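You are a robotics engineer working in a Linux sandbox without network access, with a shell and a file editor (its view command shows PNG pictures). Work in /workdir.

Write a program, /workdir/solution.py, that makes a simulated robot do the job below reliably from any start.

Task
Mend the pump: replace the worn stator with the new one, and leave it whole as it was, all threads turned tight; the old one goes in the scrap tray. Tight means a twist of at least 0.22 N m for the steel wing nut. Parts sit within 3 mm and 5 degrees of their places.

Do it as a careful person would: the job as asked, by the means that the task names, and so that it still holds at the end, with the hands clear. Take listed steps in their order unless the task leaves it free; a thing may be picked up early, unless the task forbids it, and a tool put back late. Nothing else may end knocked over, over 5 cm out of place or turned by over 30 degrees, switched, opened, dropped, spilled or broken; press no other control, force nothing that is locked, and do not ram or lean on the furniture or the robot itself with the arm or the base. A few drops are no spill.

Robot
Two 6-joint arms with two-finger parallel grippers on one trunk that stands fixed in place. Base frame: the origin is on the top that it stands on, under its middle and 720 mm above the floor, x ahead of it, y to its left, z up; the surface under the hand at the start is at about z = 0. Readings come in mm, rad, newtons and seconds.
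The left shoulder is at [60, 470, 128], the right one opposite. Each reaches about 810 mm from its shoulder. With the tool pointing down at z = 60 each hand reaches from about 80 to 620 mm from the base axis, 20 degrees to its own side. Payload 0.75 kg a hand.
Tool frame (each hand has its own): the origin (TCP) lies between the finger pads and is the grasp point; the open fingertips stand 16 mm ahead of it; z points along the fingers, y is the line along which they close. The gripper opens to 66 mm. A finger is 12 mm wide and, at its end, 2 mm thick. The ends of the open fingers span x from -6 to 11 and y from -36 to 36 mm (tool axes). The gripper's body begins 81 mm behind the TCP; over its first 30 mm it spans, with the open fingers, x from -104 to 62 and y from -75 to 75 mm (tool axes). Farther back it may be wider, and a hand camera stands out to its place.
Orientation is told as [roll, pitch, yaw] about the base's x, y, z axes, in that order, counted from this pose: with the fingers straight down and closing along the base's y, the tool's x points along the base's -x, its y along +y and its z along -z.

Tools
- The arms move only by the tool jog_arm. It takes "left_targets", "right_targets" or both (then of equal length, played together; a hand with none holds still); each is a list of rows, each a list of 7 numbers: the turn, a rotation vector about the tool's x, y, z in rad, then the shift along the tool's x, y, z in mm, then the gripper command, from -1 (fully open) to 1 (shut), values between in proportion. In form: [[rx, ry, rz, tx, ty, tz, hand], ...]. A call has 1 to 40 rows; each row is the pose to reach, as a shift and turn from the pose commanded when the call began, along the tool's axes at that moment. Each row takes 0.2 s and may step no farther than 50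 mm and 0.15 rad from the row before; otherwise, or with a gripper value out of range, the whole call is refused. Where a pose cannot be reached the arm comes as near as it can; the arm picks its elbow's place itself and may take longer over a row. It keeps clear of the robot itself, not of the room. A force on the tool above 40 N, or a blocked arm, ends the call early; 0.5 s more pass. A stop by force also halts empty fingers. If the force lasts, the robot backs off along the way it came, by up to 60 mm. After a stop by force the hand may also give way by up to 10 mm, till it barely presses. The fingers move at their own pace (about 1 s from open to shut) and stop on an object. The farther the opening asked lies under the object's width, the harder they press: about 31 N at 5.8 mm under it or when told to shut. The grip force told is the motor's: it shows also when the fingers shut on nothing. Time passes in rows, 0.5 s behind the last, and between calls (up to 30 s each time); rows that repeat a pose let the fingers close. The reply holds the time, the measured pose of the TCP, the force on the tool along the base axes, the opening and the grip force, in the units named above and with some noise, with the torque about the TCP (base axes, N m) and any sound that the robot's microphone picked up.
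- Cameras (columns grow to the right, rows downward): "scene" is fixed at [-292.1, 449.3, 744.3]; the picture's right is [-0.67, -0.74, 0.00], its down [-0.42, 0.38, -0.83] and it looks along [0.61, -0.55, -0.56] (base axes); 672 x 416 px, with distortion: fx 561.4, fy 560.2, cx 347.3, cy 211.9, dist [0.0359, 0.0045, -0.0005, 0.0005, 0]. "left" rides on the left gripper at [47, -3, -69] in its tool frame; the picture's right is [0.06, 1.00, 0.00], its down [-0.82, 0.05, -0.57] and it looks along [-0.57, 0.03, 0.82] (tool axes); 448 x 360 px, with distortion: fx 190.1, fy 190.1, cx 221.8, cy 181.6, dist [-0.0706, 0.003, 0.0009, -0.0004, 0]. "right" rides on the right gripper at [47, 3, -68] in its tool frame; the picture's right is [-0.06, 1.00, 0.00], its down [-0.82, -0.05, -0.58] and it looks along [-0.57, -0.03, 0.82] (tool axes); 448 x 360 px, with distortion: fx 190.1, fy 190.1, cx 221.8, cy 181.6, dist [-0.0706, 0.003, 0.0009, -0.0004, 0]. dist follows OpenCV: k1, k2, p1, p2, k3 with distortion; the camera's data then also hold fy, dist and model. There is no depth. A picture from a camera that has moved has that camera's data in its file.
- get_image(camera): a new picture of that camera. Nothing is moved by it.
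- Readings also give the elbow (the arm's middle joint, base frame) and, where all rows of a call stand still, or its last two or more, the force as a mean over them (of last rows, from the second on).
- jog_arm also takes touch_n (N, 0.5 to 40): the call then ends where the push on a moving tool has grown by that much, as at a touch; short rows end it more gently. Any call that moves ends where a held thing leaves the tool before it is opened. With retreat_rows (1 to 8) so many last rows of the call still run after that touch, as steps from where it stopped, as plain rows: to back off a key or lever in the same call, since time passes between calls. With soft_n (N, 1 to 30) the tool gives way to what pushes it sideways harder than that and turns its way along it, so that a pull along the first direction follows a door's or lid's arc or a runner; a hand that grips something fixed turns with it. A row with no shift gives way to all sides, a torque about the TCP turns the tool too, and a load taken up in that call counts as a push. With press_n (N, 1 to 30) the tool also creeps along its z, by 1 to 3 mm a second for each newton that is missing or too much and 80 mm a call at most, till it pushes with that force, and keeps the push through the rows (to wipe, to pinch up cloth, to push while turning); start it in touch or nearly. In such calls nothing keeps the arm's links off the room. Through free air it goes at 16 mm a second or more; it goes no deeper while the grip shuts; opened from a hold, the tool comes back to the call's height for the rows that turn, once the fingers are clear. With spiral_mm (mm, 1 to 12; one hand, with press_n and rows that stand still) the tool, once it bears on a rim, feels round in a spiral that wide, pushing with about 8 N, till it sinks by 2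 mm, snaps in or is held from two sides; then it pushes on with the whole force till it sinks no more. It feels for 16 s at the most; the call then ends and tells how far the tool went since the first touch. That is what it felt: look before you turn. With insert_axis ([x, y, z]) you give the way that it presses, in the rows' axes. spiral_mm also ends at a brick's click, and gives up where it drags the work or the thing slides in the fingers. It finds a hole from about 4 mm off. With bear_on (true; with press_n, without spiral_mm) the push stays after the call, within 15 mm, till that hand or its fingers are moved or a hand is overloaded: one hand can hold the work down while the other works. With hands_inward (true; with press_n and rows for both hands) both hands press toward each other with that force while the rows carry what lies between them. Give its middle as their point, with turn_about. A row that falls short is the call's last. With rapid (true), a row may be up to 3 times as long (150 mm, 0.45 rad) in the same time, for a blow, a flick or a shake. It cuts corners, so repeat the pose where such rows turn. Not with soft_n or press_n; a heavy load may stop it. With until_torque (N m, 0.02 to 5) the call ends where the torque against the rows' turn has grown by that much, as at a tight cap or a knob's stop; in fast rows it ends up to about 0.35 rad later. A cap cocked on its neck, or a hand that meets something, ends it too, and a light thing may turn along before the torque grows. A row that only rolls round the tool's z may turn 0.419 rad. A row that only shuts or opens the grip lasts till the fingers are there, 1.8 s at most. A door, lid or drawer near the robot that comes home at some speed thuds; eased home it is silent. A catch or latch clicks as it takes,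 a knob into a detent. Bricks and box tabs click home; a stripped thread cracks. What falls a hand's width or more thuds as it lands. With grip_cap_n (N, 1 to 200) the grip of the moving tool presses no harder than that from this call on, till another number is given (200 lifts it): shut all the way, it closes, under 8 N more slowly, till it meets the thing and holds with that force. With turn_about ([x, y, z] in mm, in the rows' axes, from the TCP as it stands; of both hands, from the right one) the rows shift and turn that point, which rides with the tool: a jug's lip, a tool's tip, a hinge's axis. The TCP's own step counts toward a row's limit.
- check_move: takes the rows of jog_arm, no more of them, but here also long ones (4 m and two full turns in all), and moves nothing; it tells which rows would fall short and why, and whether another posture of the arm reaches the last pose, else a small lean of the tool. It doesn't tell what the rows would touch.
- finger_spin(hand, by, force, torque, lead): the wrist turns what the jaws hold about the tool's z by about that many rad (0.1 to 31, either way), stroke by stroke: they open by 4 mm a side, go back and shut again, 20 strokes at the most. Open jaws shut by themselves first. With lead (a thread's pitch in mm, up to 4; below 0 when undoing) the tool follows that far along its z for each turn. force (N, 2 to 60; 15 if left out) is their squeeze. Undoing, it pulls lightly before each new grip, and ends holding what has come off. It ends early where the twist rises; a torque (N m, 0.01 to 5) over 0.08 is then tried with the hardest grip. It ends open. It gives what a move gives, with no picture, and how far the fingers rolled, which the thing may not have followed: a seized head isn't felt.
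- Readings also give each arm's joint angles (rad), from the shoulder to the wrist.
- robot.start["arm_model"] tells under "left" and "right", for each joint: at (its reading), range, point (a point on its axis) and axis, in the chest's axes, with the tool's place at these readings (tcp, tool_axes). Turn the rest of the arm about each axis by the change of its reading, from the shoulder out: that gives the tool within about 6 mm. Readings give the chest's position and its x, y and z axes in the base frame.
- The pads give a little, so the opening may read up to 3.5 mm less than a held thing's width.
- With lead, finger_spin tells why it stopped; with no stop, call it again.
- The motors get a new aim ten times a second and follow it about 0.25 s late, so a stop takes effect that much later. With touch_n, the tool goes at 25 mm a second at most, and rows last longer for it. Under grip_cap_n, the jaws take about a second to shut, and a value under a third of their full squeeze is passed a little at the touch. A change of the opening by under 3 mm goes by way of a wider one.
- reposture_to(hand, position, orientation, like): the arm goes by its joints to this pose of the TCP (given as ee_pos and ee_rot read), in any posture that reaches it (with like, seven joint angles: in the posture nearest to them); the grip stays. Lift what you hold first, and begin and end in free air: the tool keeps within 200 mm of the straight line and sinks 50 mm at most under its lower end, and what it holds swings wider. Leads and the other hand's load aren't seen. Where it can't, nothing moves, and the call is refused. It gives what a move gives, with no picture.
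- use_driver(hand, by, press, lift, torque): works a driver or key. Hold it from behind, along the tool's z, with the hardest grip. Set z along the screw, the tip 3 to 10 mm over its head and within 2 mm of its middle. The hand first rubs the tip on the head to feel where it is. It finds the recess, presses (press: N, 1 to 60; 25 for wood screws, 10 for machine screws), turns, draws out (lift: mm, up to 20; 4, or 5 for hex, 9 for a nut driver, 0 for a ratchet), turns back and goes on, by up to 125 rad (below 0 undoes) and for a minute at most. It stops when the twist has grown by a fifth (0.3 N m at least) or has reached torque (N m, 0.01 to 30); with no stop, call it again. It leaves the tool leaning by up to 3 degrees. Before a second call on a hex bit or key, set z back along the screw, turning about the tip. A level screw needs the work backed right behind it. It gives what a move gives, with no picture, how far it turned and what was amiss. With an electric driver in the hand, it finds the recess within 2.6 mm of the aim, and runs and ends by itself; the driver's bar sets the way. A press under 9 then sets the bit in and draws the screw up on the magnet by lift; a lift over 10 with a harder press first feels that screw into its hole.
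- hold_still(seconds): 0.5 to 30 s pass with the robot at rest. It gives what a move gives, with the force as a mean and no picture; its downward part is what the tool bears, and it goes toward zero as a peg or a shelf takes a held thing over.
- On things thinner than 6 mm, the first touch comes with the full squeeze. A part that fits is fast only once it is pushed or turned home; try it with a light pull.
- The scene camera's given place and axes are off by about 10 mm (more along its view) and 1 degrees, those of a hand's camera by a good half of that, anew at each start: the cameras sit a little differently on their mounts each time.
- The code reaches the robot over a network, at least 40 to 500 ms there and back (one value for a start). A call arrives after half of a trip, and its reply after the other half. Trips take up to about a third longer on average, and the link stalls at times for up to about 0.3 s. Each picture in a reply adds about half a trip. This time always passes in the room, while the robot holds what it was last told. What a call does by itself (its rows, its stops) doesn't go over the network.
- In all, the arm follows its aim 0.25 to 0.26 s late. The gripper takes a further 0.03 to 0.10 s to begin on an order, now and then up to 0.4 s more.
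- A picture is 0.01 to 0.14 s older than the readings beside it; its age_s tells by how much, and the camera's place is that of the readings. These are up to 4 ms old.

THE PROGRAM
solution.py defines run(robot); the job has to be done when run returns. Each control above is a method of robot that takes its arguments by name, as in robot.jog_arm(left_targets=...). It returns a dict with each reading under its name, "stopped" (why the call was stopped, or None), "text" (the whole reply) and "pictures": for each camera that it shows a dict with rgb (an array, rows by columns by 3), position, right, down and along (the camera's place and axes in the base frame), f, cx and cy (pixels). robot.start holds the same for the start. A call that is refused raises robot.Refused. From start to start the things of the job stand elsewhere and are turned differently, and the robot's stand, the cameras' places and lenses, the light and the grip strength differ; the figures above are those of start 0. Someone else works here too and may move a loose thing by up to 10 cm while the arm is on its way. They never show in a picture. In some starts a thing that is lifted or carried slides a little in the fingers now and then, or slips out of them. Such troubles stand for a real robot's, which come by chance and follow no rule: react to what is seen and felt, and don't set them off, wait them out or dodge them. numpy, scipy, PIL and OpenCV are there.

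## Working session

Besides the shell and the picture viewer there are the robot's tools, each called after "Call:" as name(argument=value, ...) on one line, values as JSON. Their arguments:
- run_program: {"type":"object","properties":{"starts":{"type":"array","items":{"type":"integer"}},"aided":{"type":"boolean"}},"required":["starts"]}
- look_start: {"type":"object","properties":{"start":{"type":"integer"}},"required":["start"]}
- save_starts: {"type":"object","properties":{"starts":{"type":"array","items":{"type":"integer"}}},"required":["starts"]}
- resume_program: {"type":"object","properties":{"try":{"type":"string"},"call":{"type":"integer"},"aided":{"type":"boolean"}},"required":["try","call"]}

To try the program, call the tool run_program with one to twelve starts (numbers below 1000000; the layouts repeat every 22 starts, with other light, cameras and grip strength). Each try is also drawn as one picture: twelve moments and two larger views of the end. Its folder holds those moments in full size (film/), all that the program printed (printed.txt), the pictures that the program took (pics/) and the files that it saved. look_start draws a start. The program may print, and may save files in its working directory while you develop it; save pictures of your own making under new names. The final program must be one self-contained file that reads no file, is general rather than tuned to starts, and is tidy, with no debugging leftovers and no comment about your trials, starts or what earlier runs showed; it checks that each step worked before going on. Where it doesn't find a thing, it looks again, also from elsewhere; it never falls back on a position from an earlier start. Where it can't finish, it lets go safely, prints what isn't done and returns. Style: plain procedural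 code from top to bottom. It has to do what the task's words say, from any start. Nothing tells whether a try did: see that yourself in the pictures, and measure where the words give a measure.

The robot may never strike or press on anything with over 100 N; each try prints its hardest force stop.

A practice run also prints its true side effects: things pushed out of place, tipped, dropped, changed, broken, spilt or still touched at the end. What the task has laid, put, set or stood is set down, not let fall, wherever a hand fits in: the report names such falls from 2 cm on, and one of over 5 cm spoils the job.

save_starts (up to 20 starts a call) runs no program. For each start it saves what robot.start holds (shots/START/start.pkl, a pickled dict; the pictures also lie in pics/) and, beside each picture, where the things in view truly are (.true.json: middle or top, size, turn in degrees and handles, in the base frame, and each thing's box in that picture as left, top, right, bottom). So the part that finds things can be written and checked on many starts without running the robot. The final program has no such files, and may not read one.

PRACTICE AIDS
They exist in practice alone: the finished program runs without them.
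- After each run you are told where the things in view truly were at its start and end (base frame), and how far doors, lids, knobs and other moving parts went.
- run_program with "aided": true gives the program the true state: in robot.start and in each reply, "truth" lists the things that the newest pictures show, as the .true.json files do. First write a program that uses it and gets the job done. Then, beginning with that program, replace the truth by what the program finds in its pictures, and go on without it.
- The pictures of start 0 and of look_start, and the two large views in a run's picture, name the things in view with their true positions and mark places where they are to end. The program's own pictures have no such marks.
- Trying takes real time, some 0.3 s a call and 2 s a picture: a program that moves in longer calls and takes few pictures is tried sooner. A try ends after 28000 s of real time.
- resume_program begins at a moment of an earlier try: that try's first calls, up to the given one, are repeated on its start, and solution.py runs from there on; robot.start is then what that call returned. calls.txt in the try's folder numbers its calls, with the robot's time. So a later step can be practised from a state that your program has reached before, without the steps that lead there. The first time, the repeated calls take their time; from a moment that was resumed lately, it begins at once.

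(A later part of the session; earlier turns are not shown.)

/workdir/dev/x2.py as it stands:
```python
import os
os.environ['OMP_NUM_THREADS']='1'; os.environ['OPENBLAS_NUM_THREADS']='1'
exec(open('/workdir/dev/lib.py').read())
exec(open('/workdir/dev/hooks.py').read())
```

```bash
cd /workdir; ls; ls src dev builds; wc -l src/*.py dev/*.py; cat solution.py
```

```text
builds
dev
pics
runs
shots
solution.py
src
start0
builds:
src_v1
src_v2
v1.py

dev:
F.pkl
G.pkl
MO.pkl
__pycache__
arm.py
build.py
fing2.py
geo.py
holds.py
hooks.py
lib.py
mock.py
mont.py
nutfit.py
old_g_work.py
partfit.py
partfit2.py
poses005.pkl
poslog.py
pv.py
rep.py
t_any.py
t_grasp.py
x.py
x2.py

src:
a_geom.py
b_shapes.py
c_parts.py
d_fit.py
e_arm.py
f1_find.py
f2_see.py
g_room.py
h_handle.py
i_nuts.py
j_job.py
   111 src/a_geom.py
    57 src/b_shapes.py
   131 src/c_parts.py
   177 src/d_fit.py
   297 src/e_arm.py
   123 src/f1_find.py
   195 src/f2_see.py
   123 src/g_room.py
   420 src/h_handle.py
   145 src/i_nuts.py
   173 src/j_job.py
    11 dev/arm.py
    18 dev/build.py
    39 dev/fing2.py
    80 dev/geo.py
    11 dev/holds.py
    64 dev/hooks.py
    29 dev/lib.py
    55 dev/mock.py
    17 dev/mont.py
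    18 dev/nutfit.py
    54 dev/old_g_work.py
    35 dev/partfit.py
    31 dev/partfit2.py
     6 dev/poslog.py
    12 dev/pv.py
    32 dev/rep.py
    32 dev/t_any.py
    19 dev/t_grasp.py
    44 dev/x.py
     4 dev/x2.py
  2563 total
exec(open('/workdir/dev/x2.py').read())
def run(robot):
    import re
    m=re.search(r'start(\d+)',os.getcwd())
    SLANT[0]=int(m[1]) in (115,116,117,118) if m else int(robot.start['left_ee_pos'][0]*10)%3==0
    print('slant',SLANT[0],os.getcwd())
    drive(robot)
```

```bash
cd /workdir; cat src/a_geom.py src/b_*.py src/c_parts.py
```

```text
import cv2
import numpy as np
from scipy.spatial import KDTree
from scipy.spatial.transform import Rotation

# ---------------------------------------------------------------- geometry

DOWN = np.diag([-1.0, 1.0, -1.0])       # tool axes with the fingers straight down
UP = np.array([0.0, 0.0, 1.0])


def frame(axes=np.eye(3), place=(0, 0, 0)):
    pose = np.eye(4)
    pose[:3, :3] = axes
    pose[:3, 3] = place
    return pose


def shift(x=0.0, y=0.0, z=0.0):
    return frame(place=(x, y, z))


def turn(vector):
    return frame(cv2.Rodrigues(np.array(vector, float))[0])


def spin(angle):
    return turn([0.0, 0.0, angle])


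def twist(q):
    """The pose for a rotation vector followed by a shift."""
    return shift(*q[3:6]) @ turn(q[:3])


def untwist(pose):
    return np.r_[Rotation.from_matrix(pose[:3, :3]).as_rotvec(), pose[:3, 3]]


def inverse(pose):
    return frame(pose[:3, :3].T, -pose[:3, :3].T @ pose[:3, 3])


def carry(pose, points):
    return np.asarray(points, float) @ pose[:3, :3].T + pose[:3, 3]


def yaw_of(pose):
    return float(np.arctan2(pose[1, 0] - pose[0, 1], pose[0, 0] + pose[1, 1]))


def fallen(pose):
    return pose[2, 2] < 0.5


def level(pose):
    """The pose without its tilt; that of a fallen part faces where the part's top points."""
    return shift(*pose[:3, 3]) @ spin(np.arctan2(pose[1, 2], pose[0, 2]) if fallen(pose) else yaw_of(pose))


def length(vector):
    return float(np.linalg.norm(vector))


def wrap(angle, period=2 * np.pi):
    return (angle + period / 2) % period - period / 2


def grid(*axes):
    return np.stack(np.meshgrid(*axes, indexing="ij"), axis=-1).reshape(-1, len(axes))


def twists(qs):
    poses = np.tile(np.eye(4), (len(qs), 1, 1))
    poses[:, :3, :3] = Rotation.from_rotvec(qs[:, :3]).as_matrix()
    poses[:, :3, 3] = qs[:, 3:]
    return poses


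def project(picture, points):
    """Pixels of points given in the camera's frame."""
    depth = np.maximum(points[:, 2], 1.0)
    x, y = points[:, 0] / depth, points[:, 1] / depth
    k1, k2, p1, p2, k3 = picture["dist"]
    r2 = np.minimum(x * x + y * y, 3.5)
    gain = 1 + r2 * (k1 + r2 * (k2 + r2 * k3))
    u = x * gain + 2 * p1 * x * y + p2 * (r2 + 2 * x * x)
    v = y * gain + 2 * p2 * x * y + p1 * (r2 + 2 * y * y)
    return np.c_[picture["f"] * u + picture["cx"], picture["fy"] * v + picture["cy"]]


def rays(picture, pixels):
    """Directions, in the camera's frame, that pixels look along."""
    pixels = np.asarray(pixels, float).reshape(-1, 2)
    scale = np.array([picture["f"], picture["fy"]])
    flat = (pixels - [picture["cx"], picture["cy"]]) / scale
    for _ in range(12):
        flat = flat + (pixels - project(picture, 10 * np.c_[flat, np.ones(len(flat))])) / scale
    return np.c_[flat, np.ones(len(flat))]


def on_plane(picture, camera, pixels, height):
    """Where pixels meet the level plane at that height."""
    ways = rays(picture, pixels) @ camera[:3, :3].T
    reach = (height - camera[2, 3]) / np.minimum(ways[:, 2], -1e-3)
    return camera[:3, 3] + ways * reach[:, None]


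def told_camera(picture):
    axes = np.array([picture["right"], picture["down"], picture["along"]], float).T
    return frame(Rotation.from_matrix(axes).as_matrix(), picture["position"])
# ---------------------------------------------------------------- shapes
# A shape holds sample points on its edges with their tangents, upright barrels (whose outline
# depends on the view) and convex solids that hide what lies behind them.

SKIN = 0.25     # solids are shrunk by this much, so that they do not hide their own edges


def shape(edges=(), barrels=(), solids=()):
    return {"edges": np.vstack([np.zeros((0, 6)), *edges]), "barrels": list(barrels),
            "solids": list(solids)}


def placed(edges, pose):
    return np.c_[carry(pose, edges[:, :3]), edges[:, 3:] @ pose[:3, :3].T]


def line(a, b, count):
    a, b = np.array(a, float), np.array(b, float)
    along = (np.arange(count)[:, None] + 0.5) / count
    return np.c_[a + along * (b - a), np.tile((b - a) / length(b - a), (count, 1))]


def circle(radius, z, count, x=0.0, y=0.0):
    a = (np.arange(count) + 0.5) * 2 * np.pi / count
    return np.c_[x + radius * np.cos(a), y + radius * np.sin(a), z + 0 * a,
                 -np.sin(a), np.cos(a), 0 * a]


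def outline(corners, z, counts):
    ends = zip(corners, np.roll(corners, -1, axis=0), counts)
    return np.vstack([line([*a, z], [*b, z], n) for a, b, n in ends if n])


def prism(corners, z0, z1, pose=np.eye(4)):
    """The faces of a convex upright prism whose corners run anticlockwise."""
    corners = np.array(corners, float)
    sides = np.roll(corners, -1, axis=0) - corners
    normals = np.c_[sides[:, 1], -sides[:, 0]] / np.linalg.norm(sides, axis=1)[:, None]
    faces = np.c_[normals, np.zeros(len(corners)), np.sum(normals * corners, axis=1)]
    faces = np.vstack([faces, [0, 0, 1, z1], [0, 0, -1, -z0]])
    normals = faces[:, :3] @ pose[:3, :3].T
    return np.c_[normals, faces[:, 3] + normals @ pose[:3, 3] - SKIN]


def drum(radius, z0, z1, x=0.0, y=0.0, sides=20):
    return prism(circle(radius, 0, sides, x, y)[:, :2], z0, z1)


def rectangle(x, y):
    return np.array([[x, -y], [x, y], [-x, y], [-x, -y]], float)


def lozenge(quarter):
    """The outline of a two-bolt flange that lies along y, from its corners in one quarter."""
    quarter = np.array(quarter, float)
    half = np.vstack([quarter[::-1] * [1, -1], quarter])
    return np.vstack([half, -half])
# ---------------------------------------------------------------- the things of the job
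# The pump's frame lies on the bench under the rotor, with the rods along y and the inlet along x.
# A loose part's frame lies in the middle of its underside. Sizes are in mm.

ROD_Y = 62.0
ROD_TOP = 150.6
ROTOR_TOP = 125.7
SEAT = {"stator": 44.0, "ring": 116.0, "flange": 128.0, "nut": 140.0}
ENTRY = {"stator": ROTOR_TOP, "ring": ROTOR_TOP, "flange": ROD_TOP, "nut": ROD_TOP}
FINGERTIP = np.array([3.0, 0.0, 18.5])


def pump_shape():
    plate, body = rectangle(59.4, 94.4), lozenge([(36.0, 5.0), (12.0, 75.4)])
    runs = [20, 0, 20, 4] * 2
    rods = (-ROD_Y, ROD_Y)
    return shape(
        [outline(plate, 7.4, [40, 28, 40, 28]), outline(body, 44.0, runs), outline(body, 33.0, runs),
         circle(39.7, 8.6, 40), circle(10.1, ROTOR_TOP, 20)] + [circle(2.5, 151.2, 8, 0, y) for y in rods],
        [(0, y, 3.95, 46, 148, 26) for y in rods],
        [prism(plate, 0, 7.4), prism(body, 33, 44), drum(28, 0, 33, sides=12),
         drum(13.5, 44, 122, sides=10)] + [drum(3.95, 44, 149.5, 0, y, 8) for y in rods])


def stator_shape():
    rims = [circle(radius, z, count) for z in (0, 72) for radius, count in ((25.9, 44), (22.6, 36), (14.3, 28))]
    return shape(rims, [(0, 0, 25.9, 2, 70, 18)], [drum(25.9, 0, 72)])


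def ring_shape():
    return shape([circle(25.85, 0.3, 40), circle(25.85, 12.1, 48), circle(14.3, 12.1, 32)],
                 [(0, 0, 25.85, 1, 11, 4)], [drum(25.85, 0.3, 12.1)])


def flange_shape():
    plate = lozenge([(26.0, 4.3), (9.5, 71.4), (4.3, 75.7)])
    runs = [2, 20, 3, 20, 2, 3] * 2
    return shape([outline(plate, 0.3, runs), outline(plate, 12, runs), circle(15.9, 12, 24),
                  circle(15.9, 50, 32), circle(10.9, 51.2, 24)]
                 + [circle(4.7, 12, 16, 0, y) for y in (-ROD_Y, ROD_Y)],
                 [(0, 0, 15.9, 14, 34, 8)], [prism(plate, 0.3, 12), drum(15.9, 12, 50)])


def tray_shape():
    rim, floor, runs = rectangle(78.3, 64.0), rectangle(73.3, 58.5), [20, 26] * 2
    walls = [rectangle(1, 64) + [x, 0] for x in (-77, 77)] + [rectangle(78, 1) + [0, y] for y in (-62.5, 62.5)]
    return shape([outline(rim, 38, runs), outline(rim, 0.5, runs), outline(floor, 4, runs)], [],
                 [prism(wall, 0, 38) for wall in walls] + [prism(floor, 0, 4)])


def nut_shape():
    wing = np.array([[8.9, 4.0], [19.9, 13.5], [19.9, 20.4], [17.1, 22.6], [11.0, 22.6], [6.3, 11.35]])
    edges = [circle(7.95, 11.35, 24), circle(7.95, 0, 20), circle(4.24, 11.35, 12)]
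    solids = [drum(7.95, 0, 11.35, sides=12)]
    for side in (0, np.pi):
        upright = spin(side) @ frame([[0, 0, 1], [1, 0, 0], [0, 1, 0]])
        rim = np.vstack([outline(wing, x, [6, 3, 2, 3, 6, 0]) for x in (-1.95, 1.95)]
                        + [line([*corner, -1.95], [*corner, 1.95], 2) for corner in wing[1:5]])
        edges.append(placed(rim, upright))
        solids.append(prism(wing, -1.95, 1.95, upright))
    return shape(edges, [(0, 0, 7.95, 1, 10, 4)], solids)


def finger_shape(opening):
    """The outline edges of both fingers, in the tool's frame."""
    edges = np.vstack([line([-4.07, 0.68, 12], [-26.72, 7.03, -50], 30),
                       line([8.74, 3.43, 15], [15.69, 18.86, -20], 24),
                       line([7.0, 0.1, 18.57], [-1.0, 0.0, 18.34], 8)]) + [0, opening / 2, 0, 0, 0, 0]
    return shape([edges, edges * [1, -1, 1, 1, -1, 1]])


def finger_mask(picture, mount, opening):
    """The pixels that the fingers cover, with a margin."""
    blade = np.array([[8, 0, 18.6], [-2, 0, 18.4], [8, 2, 18.6], [-30, 8, -60], [-30, 34, -60],
                      [19, 27, -38], [19, 5, -38]], float)
    knuckle = np.array([[x, y, z] for x, z in ((17, -26), (25, -38), (29, -50), (-25, -60))
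                        for y in (5, 34)], float)
    mask = np.zeros(picture["rgb"].shape[:2], np.uint8)
    for side in (-1, 1):
        for corners in (blade, knuckle):
            corners = carry(inverse(mount), (corners + [0, opening / 2, 0]) * [1, side, 1])
            points = np.vstack([corners + t * (corner - corners)
                                for corner in corners for t in (0.1, 0.25, 0.5, 1)])
            hull = cv2.convexHull(project(picture, points[points[:, 2] > 4]).astype(np.int32))
            cv2.fillConvexPoly(mask, hull, 1)
    return cv2.dilate(mask, cv2.getStructuringElement(cv2.MORPH_ELLIPSE, (7, 7))) > 0


def hand_points(opening):
    """Points on the surfaces of the gripper that could meet something, in the tool's frame."""
    levels = [(18.5, -2, 8, 2), (0, -8, 12, 10), (-20, -16, 17, 19), (-40, -23, 27, 28), (-60, -30, 29, 34)]
    fingers = [[x, side * (opening / 2 + y), z] for z, back, front, thick in levels for side in (-1, 1)
               for x in np.linspace(back, front, 3) for y in (0, thick / 2, thick)]
    camera = grid([45, 58, 70], [-22, -7, 7, 22], [-56])
    body = [grid(np.linspace(-104, 70, 15), np.linspace(-75, 75, 13), [-81]),
            grid([-104, 70], np.linspace(-75, 75, 7), [-111])]
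    return np.vstack([fingers, camera, *body] + [circle(60, z, 12)[:, :3] for z in (-140, -170, -200)])


SHAPES = {"pump": pump_shape(), "stator": stator_shape(), "ring": ring_shape(),
          "flange": flange_shape(), "nut": nut_shape(), "tray": tray_shape()}

# The turn after which a thing looks the same (0: round), and its height.
PERIOD = {"stator": 0.0, "ring": 0.0, "flange": np.pi, "nut": np.pi, "tray": np.pi}
HEIGHT = {"stator": 72.0, "ring": 12.0, "flange": 51.0, "nut": 23.0, "tray": 40.0}

# The ways that a part can lie on its side: the tilt of its axis, and its turn about that axis.
ON_SIDE = {"stator": [(1.57, 0.0)], "nut": [(1.57, -0.2), (1.57, 0.2)], "flange": [(1.83, -0.24), (1.83, 0.24)]}

# The room that things take up, as rounded blocks: middle, half sizes, rounding, top.
BULK = {"pump": [(0, 0, 60, 95, 0, 9), (0, 0, 0, 20, 38, 44), (0, 0, 0, 62, 16, 44), (0, 0, 72, 0, 14, 40),
                 (0, 0, 0, 0, 14, ROTOR_TOP), (0, -ROD_Y, 0, 0, 4, ROD_TOP), (0, ROD_Y, 0, 0, 4, ROD_TOP)],
        "stator": [(0, 0, 0, 0, 26, 72)], "ring": [(0, 0, 0, 0, 26, 12)], "nut": [(0, 0, 0, 12, 8, 23)],
        "flange": [(0, 0, 0, 62, 14, 12), (0, 0, 0, 14, 26, 12), (0, 0, 0, 0, 16, 51)],
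        "tray": [(0, 0, 76, 61, 0, 4), (-76, 0, 0, 61, 3, 40), (76, 0, 0, 61, 3, 40),
                 (0, -61, 76, 0, 3, 40), (0, 61, 76, 0, 3, 40)],
        "trunk": [(0, 0, 0, 0, 62, 40), (0, 0, 0, 0, 45, 110), (0, 0, 0, 0, 28, 600)]}


def part_points(kind):
    return SHAPES[kind]["edges"][::3, :3]


def middle_of(kind, pose):
    return carry(pose, [0, 0, HEIGHT[kind] / 2])


def resting(kind, attitude):
    """The pose in which a part with this attitude touches the bench, its middle over the origin."""
    lowest = carry(attitude, SHAPES[kind]["edges"][:, :3])[:, 2].min()
    return shift(*-middle_of(kind, attitude)[:2], -lowest) @ attitude
```

```bash
cd /workdir; cat src/d_fit.py src/e_arm.py
```

```text
# ---------------------------------------------------------------- fitting shapes to pictures

def hidden(points, eye, solids):
    """Which points have one of the solids between them and the eye."""
    covered = np.zeros(len(points), bool)
    for faces in solids:
        start = points @ faces[:, :3].T - faces[:, 3]
        slope = (eye @ faces[:, :3].T - faces[:, 3]) - start
        cut = -start / np.where(np.abs(slope) < 1e-9, 1e-9, slope)
        enter = np.where(slope < 0, cut, 0.0).max(axis=1)
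        leave = np.where(slope >= 0, cut, 1.0).min(axis=1)
        covered |= np.maximum(enter, 0.0) < np.minimum(leave, 1.0)
    return covered


def edges_from(body, eye):
    """All edge samples of a shape, with its barrels' outlines as seen from the eye."""
    edges = [body["edges"]]
    for x, y, radius, z0, z1, count in body["barrels"]:
        bearing = np.arctan2(eye[1] - y, eye[0] - x)
        half = np.arccos(min(radius / max(np.hypot(eye[0] - x, eye[1] - y), 1e-6), 1.0))
        for a in (bearing - half, bearing + half):
            u, v = x + radius * np.cos(a), y + radius * np.sin(a)
            edges.append(line([u, v, z0], [u, v, z1], count))
    return np.vstack(edges)


def facing(scene):
    """For each (shape, pose in the camera's frame) of the scene, the edge samples not hidden."""
    backs = [inverse(pose) for _, pose in scene]
    seen = []
    for (body, pose), back in zip(scene, backs):
        edges = edges_from(body, back[:3, 3])
        for (other, _), to_other in zip(scene, backs):
            points = carry(to_other @ pose, edges[:, :3])
            edges = edges[~hidden(points, to_other[:3, 3], other["solids"])]
        seen.append(edges)
    return seen


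def shown(picture, points):
    """Which points, given in the camera's frame, are in the picture and clear of the fingers."""
    height, width = picture["rgb"].shape[:2]
    pixels = project(picture, points)
    keep = (points[:, 2] > 20) & np.all((pixels > 3) & (pixels < [width - 4, height - 4]), axis=1)
    if "blind" in picture:
        u, v = pixels[keep].round().astype(int).T
        keep[keep] = ~picture["blind"][v, u]
    return keep


def in_sight(picture, scene):
    return [edges[shown(picture, carry(pose, edges[:, :3]))]
            for edges, (_, pose) in zip(facing(scene), scene)]


def pixels_of(picture, scene, seen, ahead=0.0):
    points = [carry(pose, e[:, :3] + ahead * e[:, 3:]) for (_, pose), e in zip(scene, seen)]
    return project(picture, np.vstack(points))


def normals_of(picture, scene, seen, pixels):
    along = pixels_of(picture, scene, seen, 0.1) - pixels
    along /= np.maximum(np.linalg.norm(along, axis=1), 1e-9)[:, None]
    return np.c_[-along[:, 1], along[:, 0]]


def edge_width(grey):
    """How many pixels the strong edges of an image take to rise."""
    slope = np.hypot(cv2.Sobel(grey, cv2.CV_32F, 1, 0), cv2.Sobel(grey, cv2.CV_32F, 0, 1)) / 8
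    span = cv2.morphologyEx(grey, cv2.MORPH_GRADIENT, np.ones((7, 7)))
    strong = (span > 45) & (slope > 0.95 * cv2.dilate(slope, np.ones((3, 3))))
    return float(np.median(span[strong] / slope[strong])) if strong.sum() > 20 else 0.0


def tones(picture):
    """The picture's colours, evened out so that an edge counts alike in any light and focus."""
    if "tones" not in picture:
        image = np.sqrt(picture["rgb"].astype(np.float32) + 8)
        image *= 100 / np.median(image[:len(image) // 2])
        grey = image.mean(axis=2, keepdims=True)
        image = cv2.GaussianBlur(grey + 1.6 * (image - grey), (0, 0), 0.5)
        sharpening = float(np.clip(0.48 * (edge_width(image.mean(axis=2)) ** 2 - 4.8), 0, 4))
        picture["tones"] = image + sharpening * (image - cv2.GaussianBlur(image, (0, 0), 1.0))
    return picture["tones"]


def contrast_across(picture, pixels, normals, steps):
    """How sharply the colour changes at these steps along each sample's normal."""
    grid = np.r_[steps[0] - 0.5, steps, steps[-1] + 0.5]
    line_of = pixels[:, None] + grid[None, :, None] * normals[:, None]
    along = np.c_[normals[:, 1], -normals[:, 0]][:, None]
    profile = 0
    for aside in (-1.2, -0.4, 0.4, 1.2):
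        spots = (line_of + aside * along).astype(np.float32)
        profile = profile + cv2.remap(tones(picture), spots, None, cv2.INTER_CUBIC,
                                      borderMode=cv2.BORDER_REPLICATE) / 4
    return np.linalg.norm(profile[:, 2:] - profile[:, :-2], axis=2) / np.sqrt(3)


def nearest_edges(picture, pixels, normals, reach):
    """The offset of the likeliest picture edge from each sample, and a weight for it."""
    span = np.ceil(2 * reach + 1)
    steps = np.arange(-span, span + 0.1, 0.5)
    sharp = contrast_across(picture, pixels, normals, steps)
    before, here, after = sharp[:, :-2], sharp[:, 1:-1], sharp[:, 2:]
    peak = (here > before) & (here >= after) & (here > 1.2)
    offsets = steps[1:-1] + 0.25 * (before - after) / np.minimum(before - 2 * here + after, -1e-6) * peak
    worth = peak * here / (here + 5.0)
    best = np.argmax(worth * np.exp(-0.5 * (offsets / reach) ** 2), axis=1)
    rows = np.arange(len(pixels))
    return offsets[rows, best], worth[rows, best]


def fit(pictures, scenes_at, spread, reaches=(4, 3, 2, 1.5, 1, 1), start=None):
    """Finds the q for which the shapes of scenes_at(q), one scene a picture, lie on the edges.

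    spread is how far each entry of q is expected from zero. Returns q and, for each shape of the
    first picture, how many samples are in view and what share of them lies on an edge."""
    spread = np.asarray(spread, float)
    q = np.zeros(len(spread)) if start is None else np.array(start, float)
    nudges = np.diag(spread * 1e-3)
    for reach in reaches:
        scenes = scenes_at(q)
        nudged = [scenes_at(q + nudge) for nudge in nudges]
        slopes, offsets, worths, counts = [], [], [], []
        for k, (picture, scene) in enumerate(zip(pictures, scenes)):
            seen = in_sight(picture, scene)
            counts.append([len(e) for e in seen])
            if not sum(counts[-1]):
                continue
            pixels = pixels_of(picture, scene, seen)
            normals = normals_of(picture, scene, seen, pixels)
            offset, worth = nearest_edges(picture, pixels, normals, reach)
            slopes.append(np.array([np.sum((pixels_of(picture, other[k], seen) - pixels) * normals, axis=1)
                                    for other in nudged]).T * 1e3)
            offsets.append(offset)
            worths.append(worth)
        if not sum(counts[0]):
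            return q, [(0, 0.0)] * len(counts[0])
        slope, offset, worth = np.vstack(slopes), np.concatenate(offsets), np.concatenate(worths)
        step = np.zeros(len(q))
        for width in (reach, 0.7 * reach, 0.5 * reach, 0.5 * reach):
            weight = worth / (1 + ((offset - slope @ step) / width) ** 2) ** 2 / max(reach, 1.0) ** 2
            step = np.linalg.solve((slope.T * weight) @ slope + np.eye(len(q)),
                                   (slope.T * weight) @ offset - q / spread)
        q = q + step * spread
    match = np.minimum(worth / 0.5, 1.0) * np.exp(-0.5 * ((offset - slope @ step) / 0.7) ** 2)
    pieces = np.split(match, np.cumsum(counts[0]))[:-1]
    return q, [(len(piece), float(piece.mean()) if len(piece) else 0.0) for piece in pieces]


def grain(picture, blur):
    """For each pixel, the way that its edge runs (as a doubled angle), scaled by how clear it is."""
    if ("grain", blur) not in picture:
        smooth = cv2.GaussianBlur(tones(picture), (0, 0), blur)
        gx, gy = (cv2.Sobel(smooth, cv2.CV_32F, *way) * blur / 8 for way in ((1, 0), (0, 1)))
        xx, xy, yy = (gx * gx).sum(axis=2), (gx * gy).sum(axis=2), (gy * gy).sum(axis=2)
        picture["grain", blur] = np.dstack([yy - xx, -2 * xy]) / (xx + yy + 12.0 * blur)[:, :, None]
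        if "blind" in picture:
            picture["grain", blur][picture["blind"]] = 0
    return picture["grain", blur]


def edge_scores(picture, edges, poses, blur=1.0):
    """For each pose (in the camera's frame), how well the edge samples run along picture edges."""
    scores = []
    for batch in np.array_split(np.array(poses), len(poses) // 400 + 1):
        points = edges[:, :3] @ batch[:, :3, :3].transpose(0, 2, 1) + batch[:, None, :3, 3]
        ahead = points + 0.1 * edges[:, 3:] @ batch[:, :3, :3].transpose(0, 2, 1)
        pixels = project(picture, points.reshape(-1, 3))
        du, dv = (project(picture, ahead.reshape(-1, 3)) - pixels).T
        heading = np.c_[du * du - dv * dv, 2 * du * dv] / (du * du + dv * dv + 1e-12)[:, None]
        spots = pixels.reshape(len(batch), -1, 2).astype(np.float32)
        found = cv2.remap(grain(picture, blur), spots, None, cv2.INTER_LINEAR)
        scores.append((found * heading.reshape(found.shape)).sum(axis=2).mean(axis=1))
    return np.concatenate(scores)
# ---------------------------------------------------------------- the arms
# The motors' readings differ from the truth by an offset in each joint, a sag and a shift of the
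# arm's foot. These are worked out from pictures of the pump, so poses here are true ones.

JOINTS = [0, 1, 3, 4, 5, 6]
STRETCH = 597.0         # from shoulder to wrist, with the elbow still a little bent
HAND_LENGTH = 200.0     # from wrist to TCP
ERROR_SPREAD = np.r_[[0.035] * 6, [12.0, 12.0, 8.0], [0.02] * 2, [0.003] * 2, [0.01], [0.5] * 2, [2.0]]


def new_arm(job, name):
    start = job["reply"]
    model = start["arm_model"][name]
    chest = frame(Rotation.from_matrix(np.transpose(start["chest axes"])).as_matrix(),
                  start["chest position"])
    axes = np.array(model["axis"])[JOINTS] @ chest[:3, :3].T
    tool = frame(Rotation.from_matrix(np.transpose(model["tool_axes"])).as_matrix(), model["tcp"])
    arm = {"job": job, "name": name, "side": 1 if name == "left" else -1,
           "zero": np.array(model["at"])[JOINTS], "range": np.array(model["range"])[JOINTS],
           "axes": axes / np.linalg.norm(axes, axis=1)[:, None],
           "points": carry(chest, np.array(model["point"])[JOINTS]), "tool": chest @ tool,
           "errors": np.zeros(len(ERROR_SPREAD)), "fixes": [], "grip": -1.0, "held": None}
    arm["aim"] = read_pose(arm)
    arm["mount"] = inverse(arm["aim"]) @ told_camera(start["pictures"][name])
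    return arm


def reading(arm, name):
    return np.array(arm["job"]["reply"][f"{arm['name']}_{name}"], float)


def opening_of(arm):
    return float(reading(arm, "opening"))


def read_pose(arm):
    axes = Rotation.from_euler("xyz", reading(arm, "ee_rot")).as_matrix() @ DOWN
    return frame(axes, reading(arm, "ee_pos"))


def chain(arm, joints):
    """The tool's pose at these joint angles, and its turn and shift for each joint's turn."""
    pose, axes, points = np.eye(4), [], []
    for axis, point, angle in zip(arm["axes"], arm["points"], joints - arm["zero"]):
        axes.append(pose[:3, :3] @ axis)
        points.append(carry(pose, point))
        step = turn(axis * angle)
        step[:3, 3] = point - step[:3, :3] @ point
        pose = pose @ step
    pose = pose @ arm["tool"]
    return pose, np.c_[axes, np.cross(axes, pose[:3, 3] - np.array(points))].T


def gap(pose, goal):
    """The turn and shift, along the base's axes, that lead from one pose to the other."""
    return np.r_[cv2.Rodrigues(goal[:3, :3] @ pose[:3, :3].T)[0].ravel(), goal[:3, 3] - pose[:3, 3]]


def solve(pose_at, arm, goal, joints):
    """The joint angles, near the given ones, at which pose_at gives the goal."""
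    scale = np.array([200.0] * 3 + [1.0] * 3)
    for _ in range(40):
        miss = gap(pose_at(joints), goal) * scale
        if length(miss) < 0.01:
            break
        slopes = chain(arm, joints)[1] * scale[:, None]
        step = np.linalg.solve(slopes.T @ slopes + 20 * np.eye(6), slopes.T @ miss)
        joints = joints + step * min(1.0, 0.4 / np.abs(step).max())
        joints[:5] = np.clip(joints[:5], arm["range"][:5, 0] + 0.05, arm["range"][:5, 1] - 0.05)
    return joints


def motor_joints(arm, pose):
    """The joint angles for a pose as the motors would read it."""
    return solve(lambda q: chain(arm, q)[0], arm, pose, reading(arm, "joint angles")[JOINTS])


def joints_now(arm):
    return motor_joints(arm, read_pose(arm))


def modelled_pose(arm, joints, errors):
    bends = errors[:6].copy()
    bends[1] += errors[9] * np.sin(joints[1])
    bends[2] += errors[10] * np.sin(joints[1] + joints[2])
    return shift(*errors[6:9]) @ chain(arm, joints + bends)[0] @ twist(errors[11:])


def true_pose(arm, joints):
    """Where the tool truly is at these readings: the model, and what it left at nearby fixes."""
    pose = modelled_pose(arm, joints, arm["errors"])
    if not arm["fixes"]:
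        return pose
    apart = (arm["fix_joints"] - joints) / [0.15, 0.2, 0.3, 0.4, 0.4, 0.8]
    weights = np.exp(-0.5 * (apart ** 2).sum(axis=1)) * arm["fix_weights"]
    rest = weights @ arm["fix_rests"] / (weights.sum() + 0.02)
    return frame(turn(rest[:3])[:3, :3] @ pose[:3, :3], pose[:3, 3] + rest[3:])


def tool_pose(arm):
    return true_pose(arm, joints_now(arm))


def learn(arm, pose):
    """Takes in that the tool is now truly at this pose."""
    arm["fixes"].append((joints_now(arm), pose))
    joints = np.array([q for q, _ in arm["fixes"]])
    age = np.arange(len(joints))[::-1]
    crowd = np.exp(-0.5 * (((joints[:, None] - joints) / 0.15) ** 2).sum(axis=2))
    chosen = [k for k in range(len(joints)) if crowd[k, k + 1:].sum() < 0.8]
    noise = np.array([0.003] * 3 + [0.6] * 3)

    def rests(errors, among):
        return np.array([gap(modelled_pose(arm, joints[k], errors), arm["fixes"][k][1]) for k in among])

    for _ in range(3 if len(joints) < 4 else 1):
        miss = rests(arm["errors"], chosen) / noise
        slopes = np.array([(miss - rests(arm["errors"] + nudge, chosen) / noise).ravel() * 1e3
                           for nudge in np.diag(ERROR_SPREAD * 1e-3)])
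        trust = np.repeat(1 / (1 + (miss ** 2).sum(axis=1) / 60) if len(joints) > 6 else np.ones(len(miss)), 6)
        step = np.linalg.solve((slopes * trust) @ slopes.T + np.eye(len(slopes)),
                               (slopes * trust) @ miss.ravel() - arm["errors"] / ERROR_SPREAD)
        arm["errors"] = arm["errors"] + step * ERROR_SPREAD
    arm["fix_joints"] = joints
    arm["fix_rests"] = rests(arm["errors"], range(len(joints)))
    arm["fix_weights"] = 0.3 ** np.minimum(age, 3)


def joints_for(arm, goal, near=None):
    """The readings at which the tool is truly at the goal."""
    if near is None:
        near = joints_now(arm)
    joints = solve(lambda q: true_pose(arm, q), arm, goal, near)
    joints[5] = wrap(joints[5])
    return joints


def shoulder(arm):
    return arm["points"][1] + arm["errors"][6:9]


def slack(arm, pose):
    """How much farther the arm could stretch than it must for this pose."""
    return STRETCH - length(carry(pose, [0, 0, -HAND_LENGTH]) - shoulder(arm))


def bearing(arm, place):
    """The heading from the shoulder to a place; the hand has it with the wrist at its middle."""
    return float(np.arctan2(*(np.array(place)[:2] - shoulder(arm)[:2])[::-1]))


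def heading_of(pose):
    return float(np.arctan2(-pose[0, 1], pose[1, 1]))


def wrist_for(arm, pose):
    """For a pose, how far the wrist is bent and how far the hand is rolled from its middle."""
    joint = carry(pose, [0, 0, -HAND_LENGTH]) - shoulder(arm)
    slope = np.arctan2(joint[2], length(joint[:2])) - np.arccos(min(length(joint) / (STRETCH + 9), 1))
    forearm = np.r_[np.cos(slope) * joint[:2] / length(joint[:2]), np.sin(slope)] @ pose[:3, :3]
    return np.arccos(forearm[2]), np.arctan2(forearm[1], -forearm[0])


def call(job, tool, **arguments):
    job["reply"] = getattr(job["robot"], tool)(**arguments)
    return job["reply"]


def grip_for(opening):
    return float(np.clip(1 - opening / 33.0, -1, 1))


def play(arm, poses, grips=None, **options):
    """Sends the arm through these poses, given as the motors would read them, a row each."""
    grips = [arm["grip"]] * len(poses) if grips is None else grips
    while poses:
        rows = []
        for pose, grip in zip(poses[:40], grips):
            row = untwist(inverse(arm["aim"]) @ pose)
            if length(row[:3]) > 2.8:
                break
            rows.append([float(value) for value in (*row, grip)])
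        reply = call(arm["job"], "jog_arm", **{arm["name"] + "_targets": rows}, **options)
        arm["aim"], arm["grip"] = poses[len(rows) - 1], rows[-1][6]
        poses, grips = poses[len(rows):], grips[len(rows):]
        if reply["stopped"]:
            arm["aim"] = read_pose(arm)
            break
    return reply["stopped"]


def way_to(arm, start, end, pace):
    """Rows from the joint angles start to end, along which the tool's middle goes straight."""
    first, last = chain(arm, start)[0], chain(arm, end)[0]
    roll = (end[5] - start[5]) * np.sign(arm["axes"][5] @ arm["tool"][:3, 2])
    swing = untwist(inverse(first) @ last @ spin(-roll))[:3]
    count = int(max(length(last[:3, 3] - first[:3, 3]) / pace,
                    length(swing + [0, 0, roll]) / 0.12, length(swing) / 0.12, abs(roll) / 0.2)) + 1
    while True:
        poses = [frame((first @ turn(swing * t) @ spin(roll * t))[:3, :3],
                       first[:3, 3] + t * (last[:3, 3] - first[:3, 3]))
                 for t in np.arange(count + 1) / count]
        if max(length(gap(a, b)[:3]) for a, b in zip(poses, poses[1:])) < 0.13:
            return poses[1:]
        count += 1


def move(arm, *goals):
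    """Moves the tool straight from goal to goal."""
    joints, poses = motor_joints(arm, arm["aim"]), []
    for goal in goals:
        end = joints_for(arm, goal, joints)
        poses += way_to(arm, joints, end, 25.0) + [chain(arm, end)[0]]
        joints = end
    return play(arm, poses) if poses else None


def set_jaws(arm, opening, rows=2, **options):
    play(arm, [arm["aim"]] * rows, [grip_for(opening)] * rows, **options)
    return float(reading(arm, "opening"))


def pointing(place, heading, lean=0.0):
    """A tool pose whose camera looks toward the heading, the fingers leaning that way too."""
    return shift(*place) @ spin(heading) @ turn([0, -lean, 0]) @ frame(DOWN)


def nudge(arm, goal):
    """One short step: shifts the aim by what the joints lack of the goal."""
    wanted = joints_for(arm, goal)
    aim = chain(arm, motor_joints(arm, arm["aim"]) + wanted - joints_now(arm))[0]
    middle = chain(arm, wanted)[0][:3, 3]
    aim[:3, 3] = middle + np.clip(aim[:3, 3] - middle, [-9, -9, -30], [9, 9, 40])
    return play(arm, way_to(arm, motor_joints(arm, arm["aim"]), motor_joints(arm, aim), 25.0) + [aim])


def miss_of(arm, goal):
    """How far the tool is beside the goal and above it."""
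    offset = tool_pose(arm)[:3, 3] - goal[:3, 3]
    return length(offset[:2]), offset[2]


def push(arm):
    return float(reading(arm, "contact_force")[2])


def lower(arm, goal, limit=6.0, beyond=-1.0):
    """Comes down on the goal in ever shorter steps, each making up for the miss of the last.

    Ends that far beyond the goal, or where something bears the hand with more than limit.
    Returns the height left above the goal."""
    forces = [push(arm)]
    for _ in range(45):
        above = miss_of(arm, goal)[1]
        if above < -beyond:
            break
        step = np.clip(0.55 * above, 3.0 if beyond > 0 else 1.5, 12.0)
        nudge(arm, shift(z=above - step) @ goal)
        gone = above - miss_of(arm, goal)[1]
        borne = push(arm) - min(np.median(forces[:6]), 4.0)
        trace('      lower', miss_of(arm, goal), 'F', reading(arm, 'contact_force'), 'borne', borne)  #dev
        if arm["job"]["reply"]["stopped"] or borne > (limit if gone < 0.6 * step else limit + 5):
            break
        if gone > 0.6 * step:
            forces.append(push(arm))
    return miss_of(arm, goal)[1]


def rise(arm, height):
    """Goes straight up by about that much, or as far as the arm reaches."""
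    goal = shift(z=height) @ tool_pose(arm)
    while slack(arm, goal) < -5 and goal[2, 3] > tool_pose(arm)[2, 3]:
        goal = shift(z=-3) @ goal
    for _ in range(12):
        below = -miss_of(arm, goal)[1]
        if below < 4 or nudge(arm, shift(z=min(20 - below, 2)) @ goal):
            break


def wrist(arm, pose=None):
    """How far a pose, or else the aim, is rolled about the fingers from the wrist's middle."""
    joints = motor_joints(arm, arm["aim"] if pose is None else pose)
    return float(joints[5] * np.sign(arm["axes"][5] @ arm["tool"][:3, 2]))


def roll(arm, marks, pace=0.41, **options):
    """Rolls the hand through marks: (wrist angle, advance along the fingers, opening)."""
    start, rows, last = wrist(arm), [], (0.0, 0.0)
    for angle, advance, opening in marks:
        count = int(abs(angle - start - last[0]) / pace) + 1
        steps = np.linspace(last, (angle - start, advance), count + 1)[1:]
        rows += [[0.0, 0.0, float(a), 0.0, 0.0, float(z), grip_for(opening)] for a, z in steps]
        last = steps[-1]
    reply = call(arm["job"], "jog_arm", **{arm["name"] + "_targets": rows}, **options)
    arm["aim"] = read_pose(arm) if reply["stopped"] else arm["aim"] @ twist(np.array(rows[-1][:6]))
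    arm["grip"] = rows[-1][6]
    return reply["stopped"]
```

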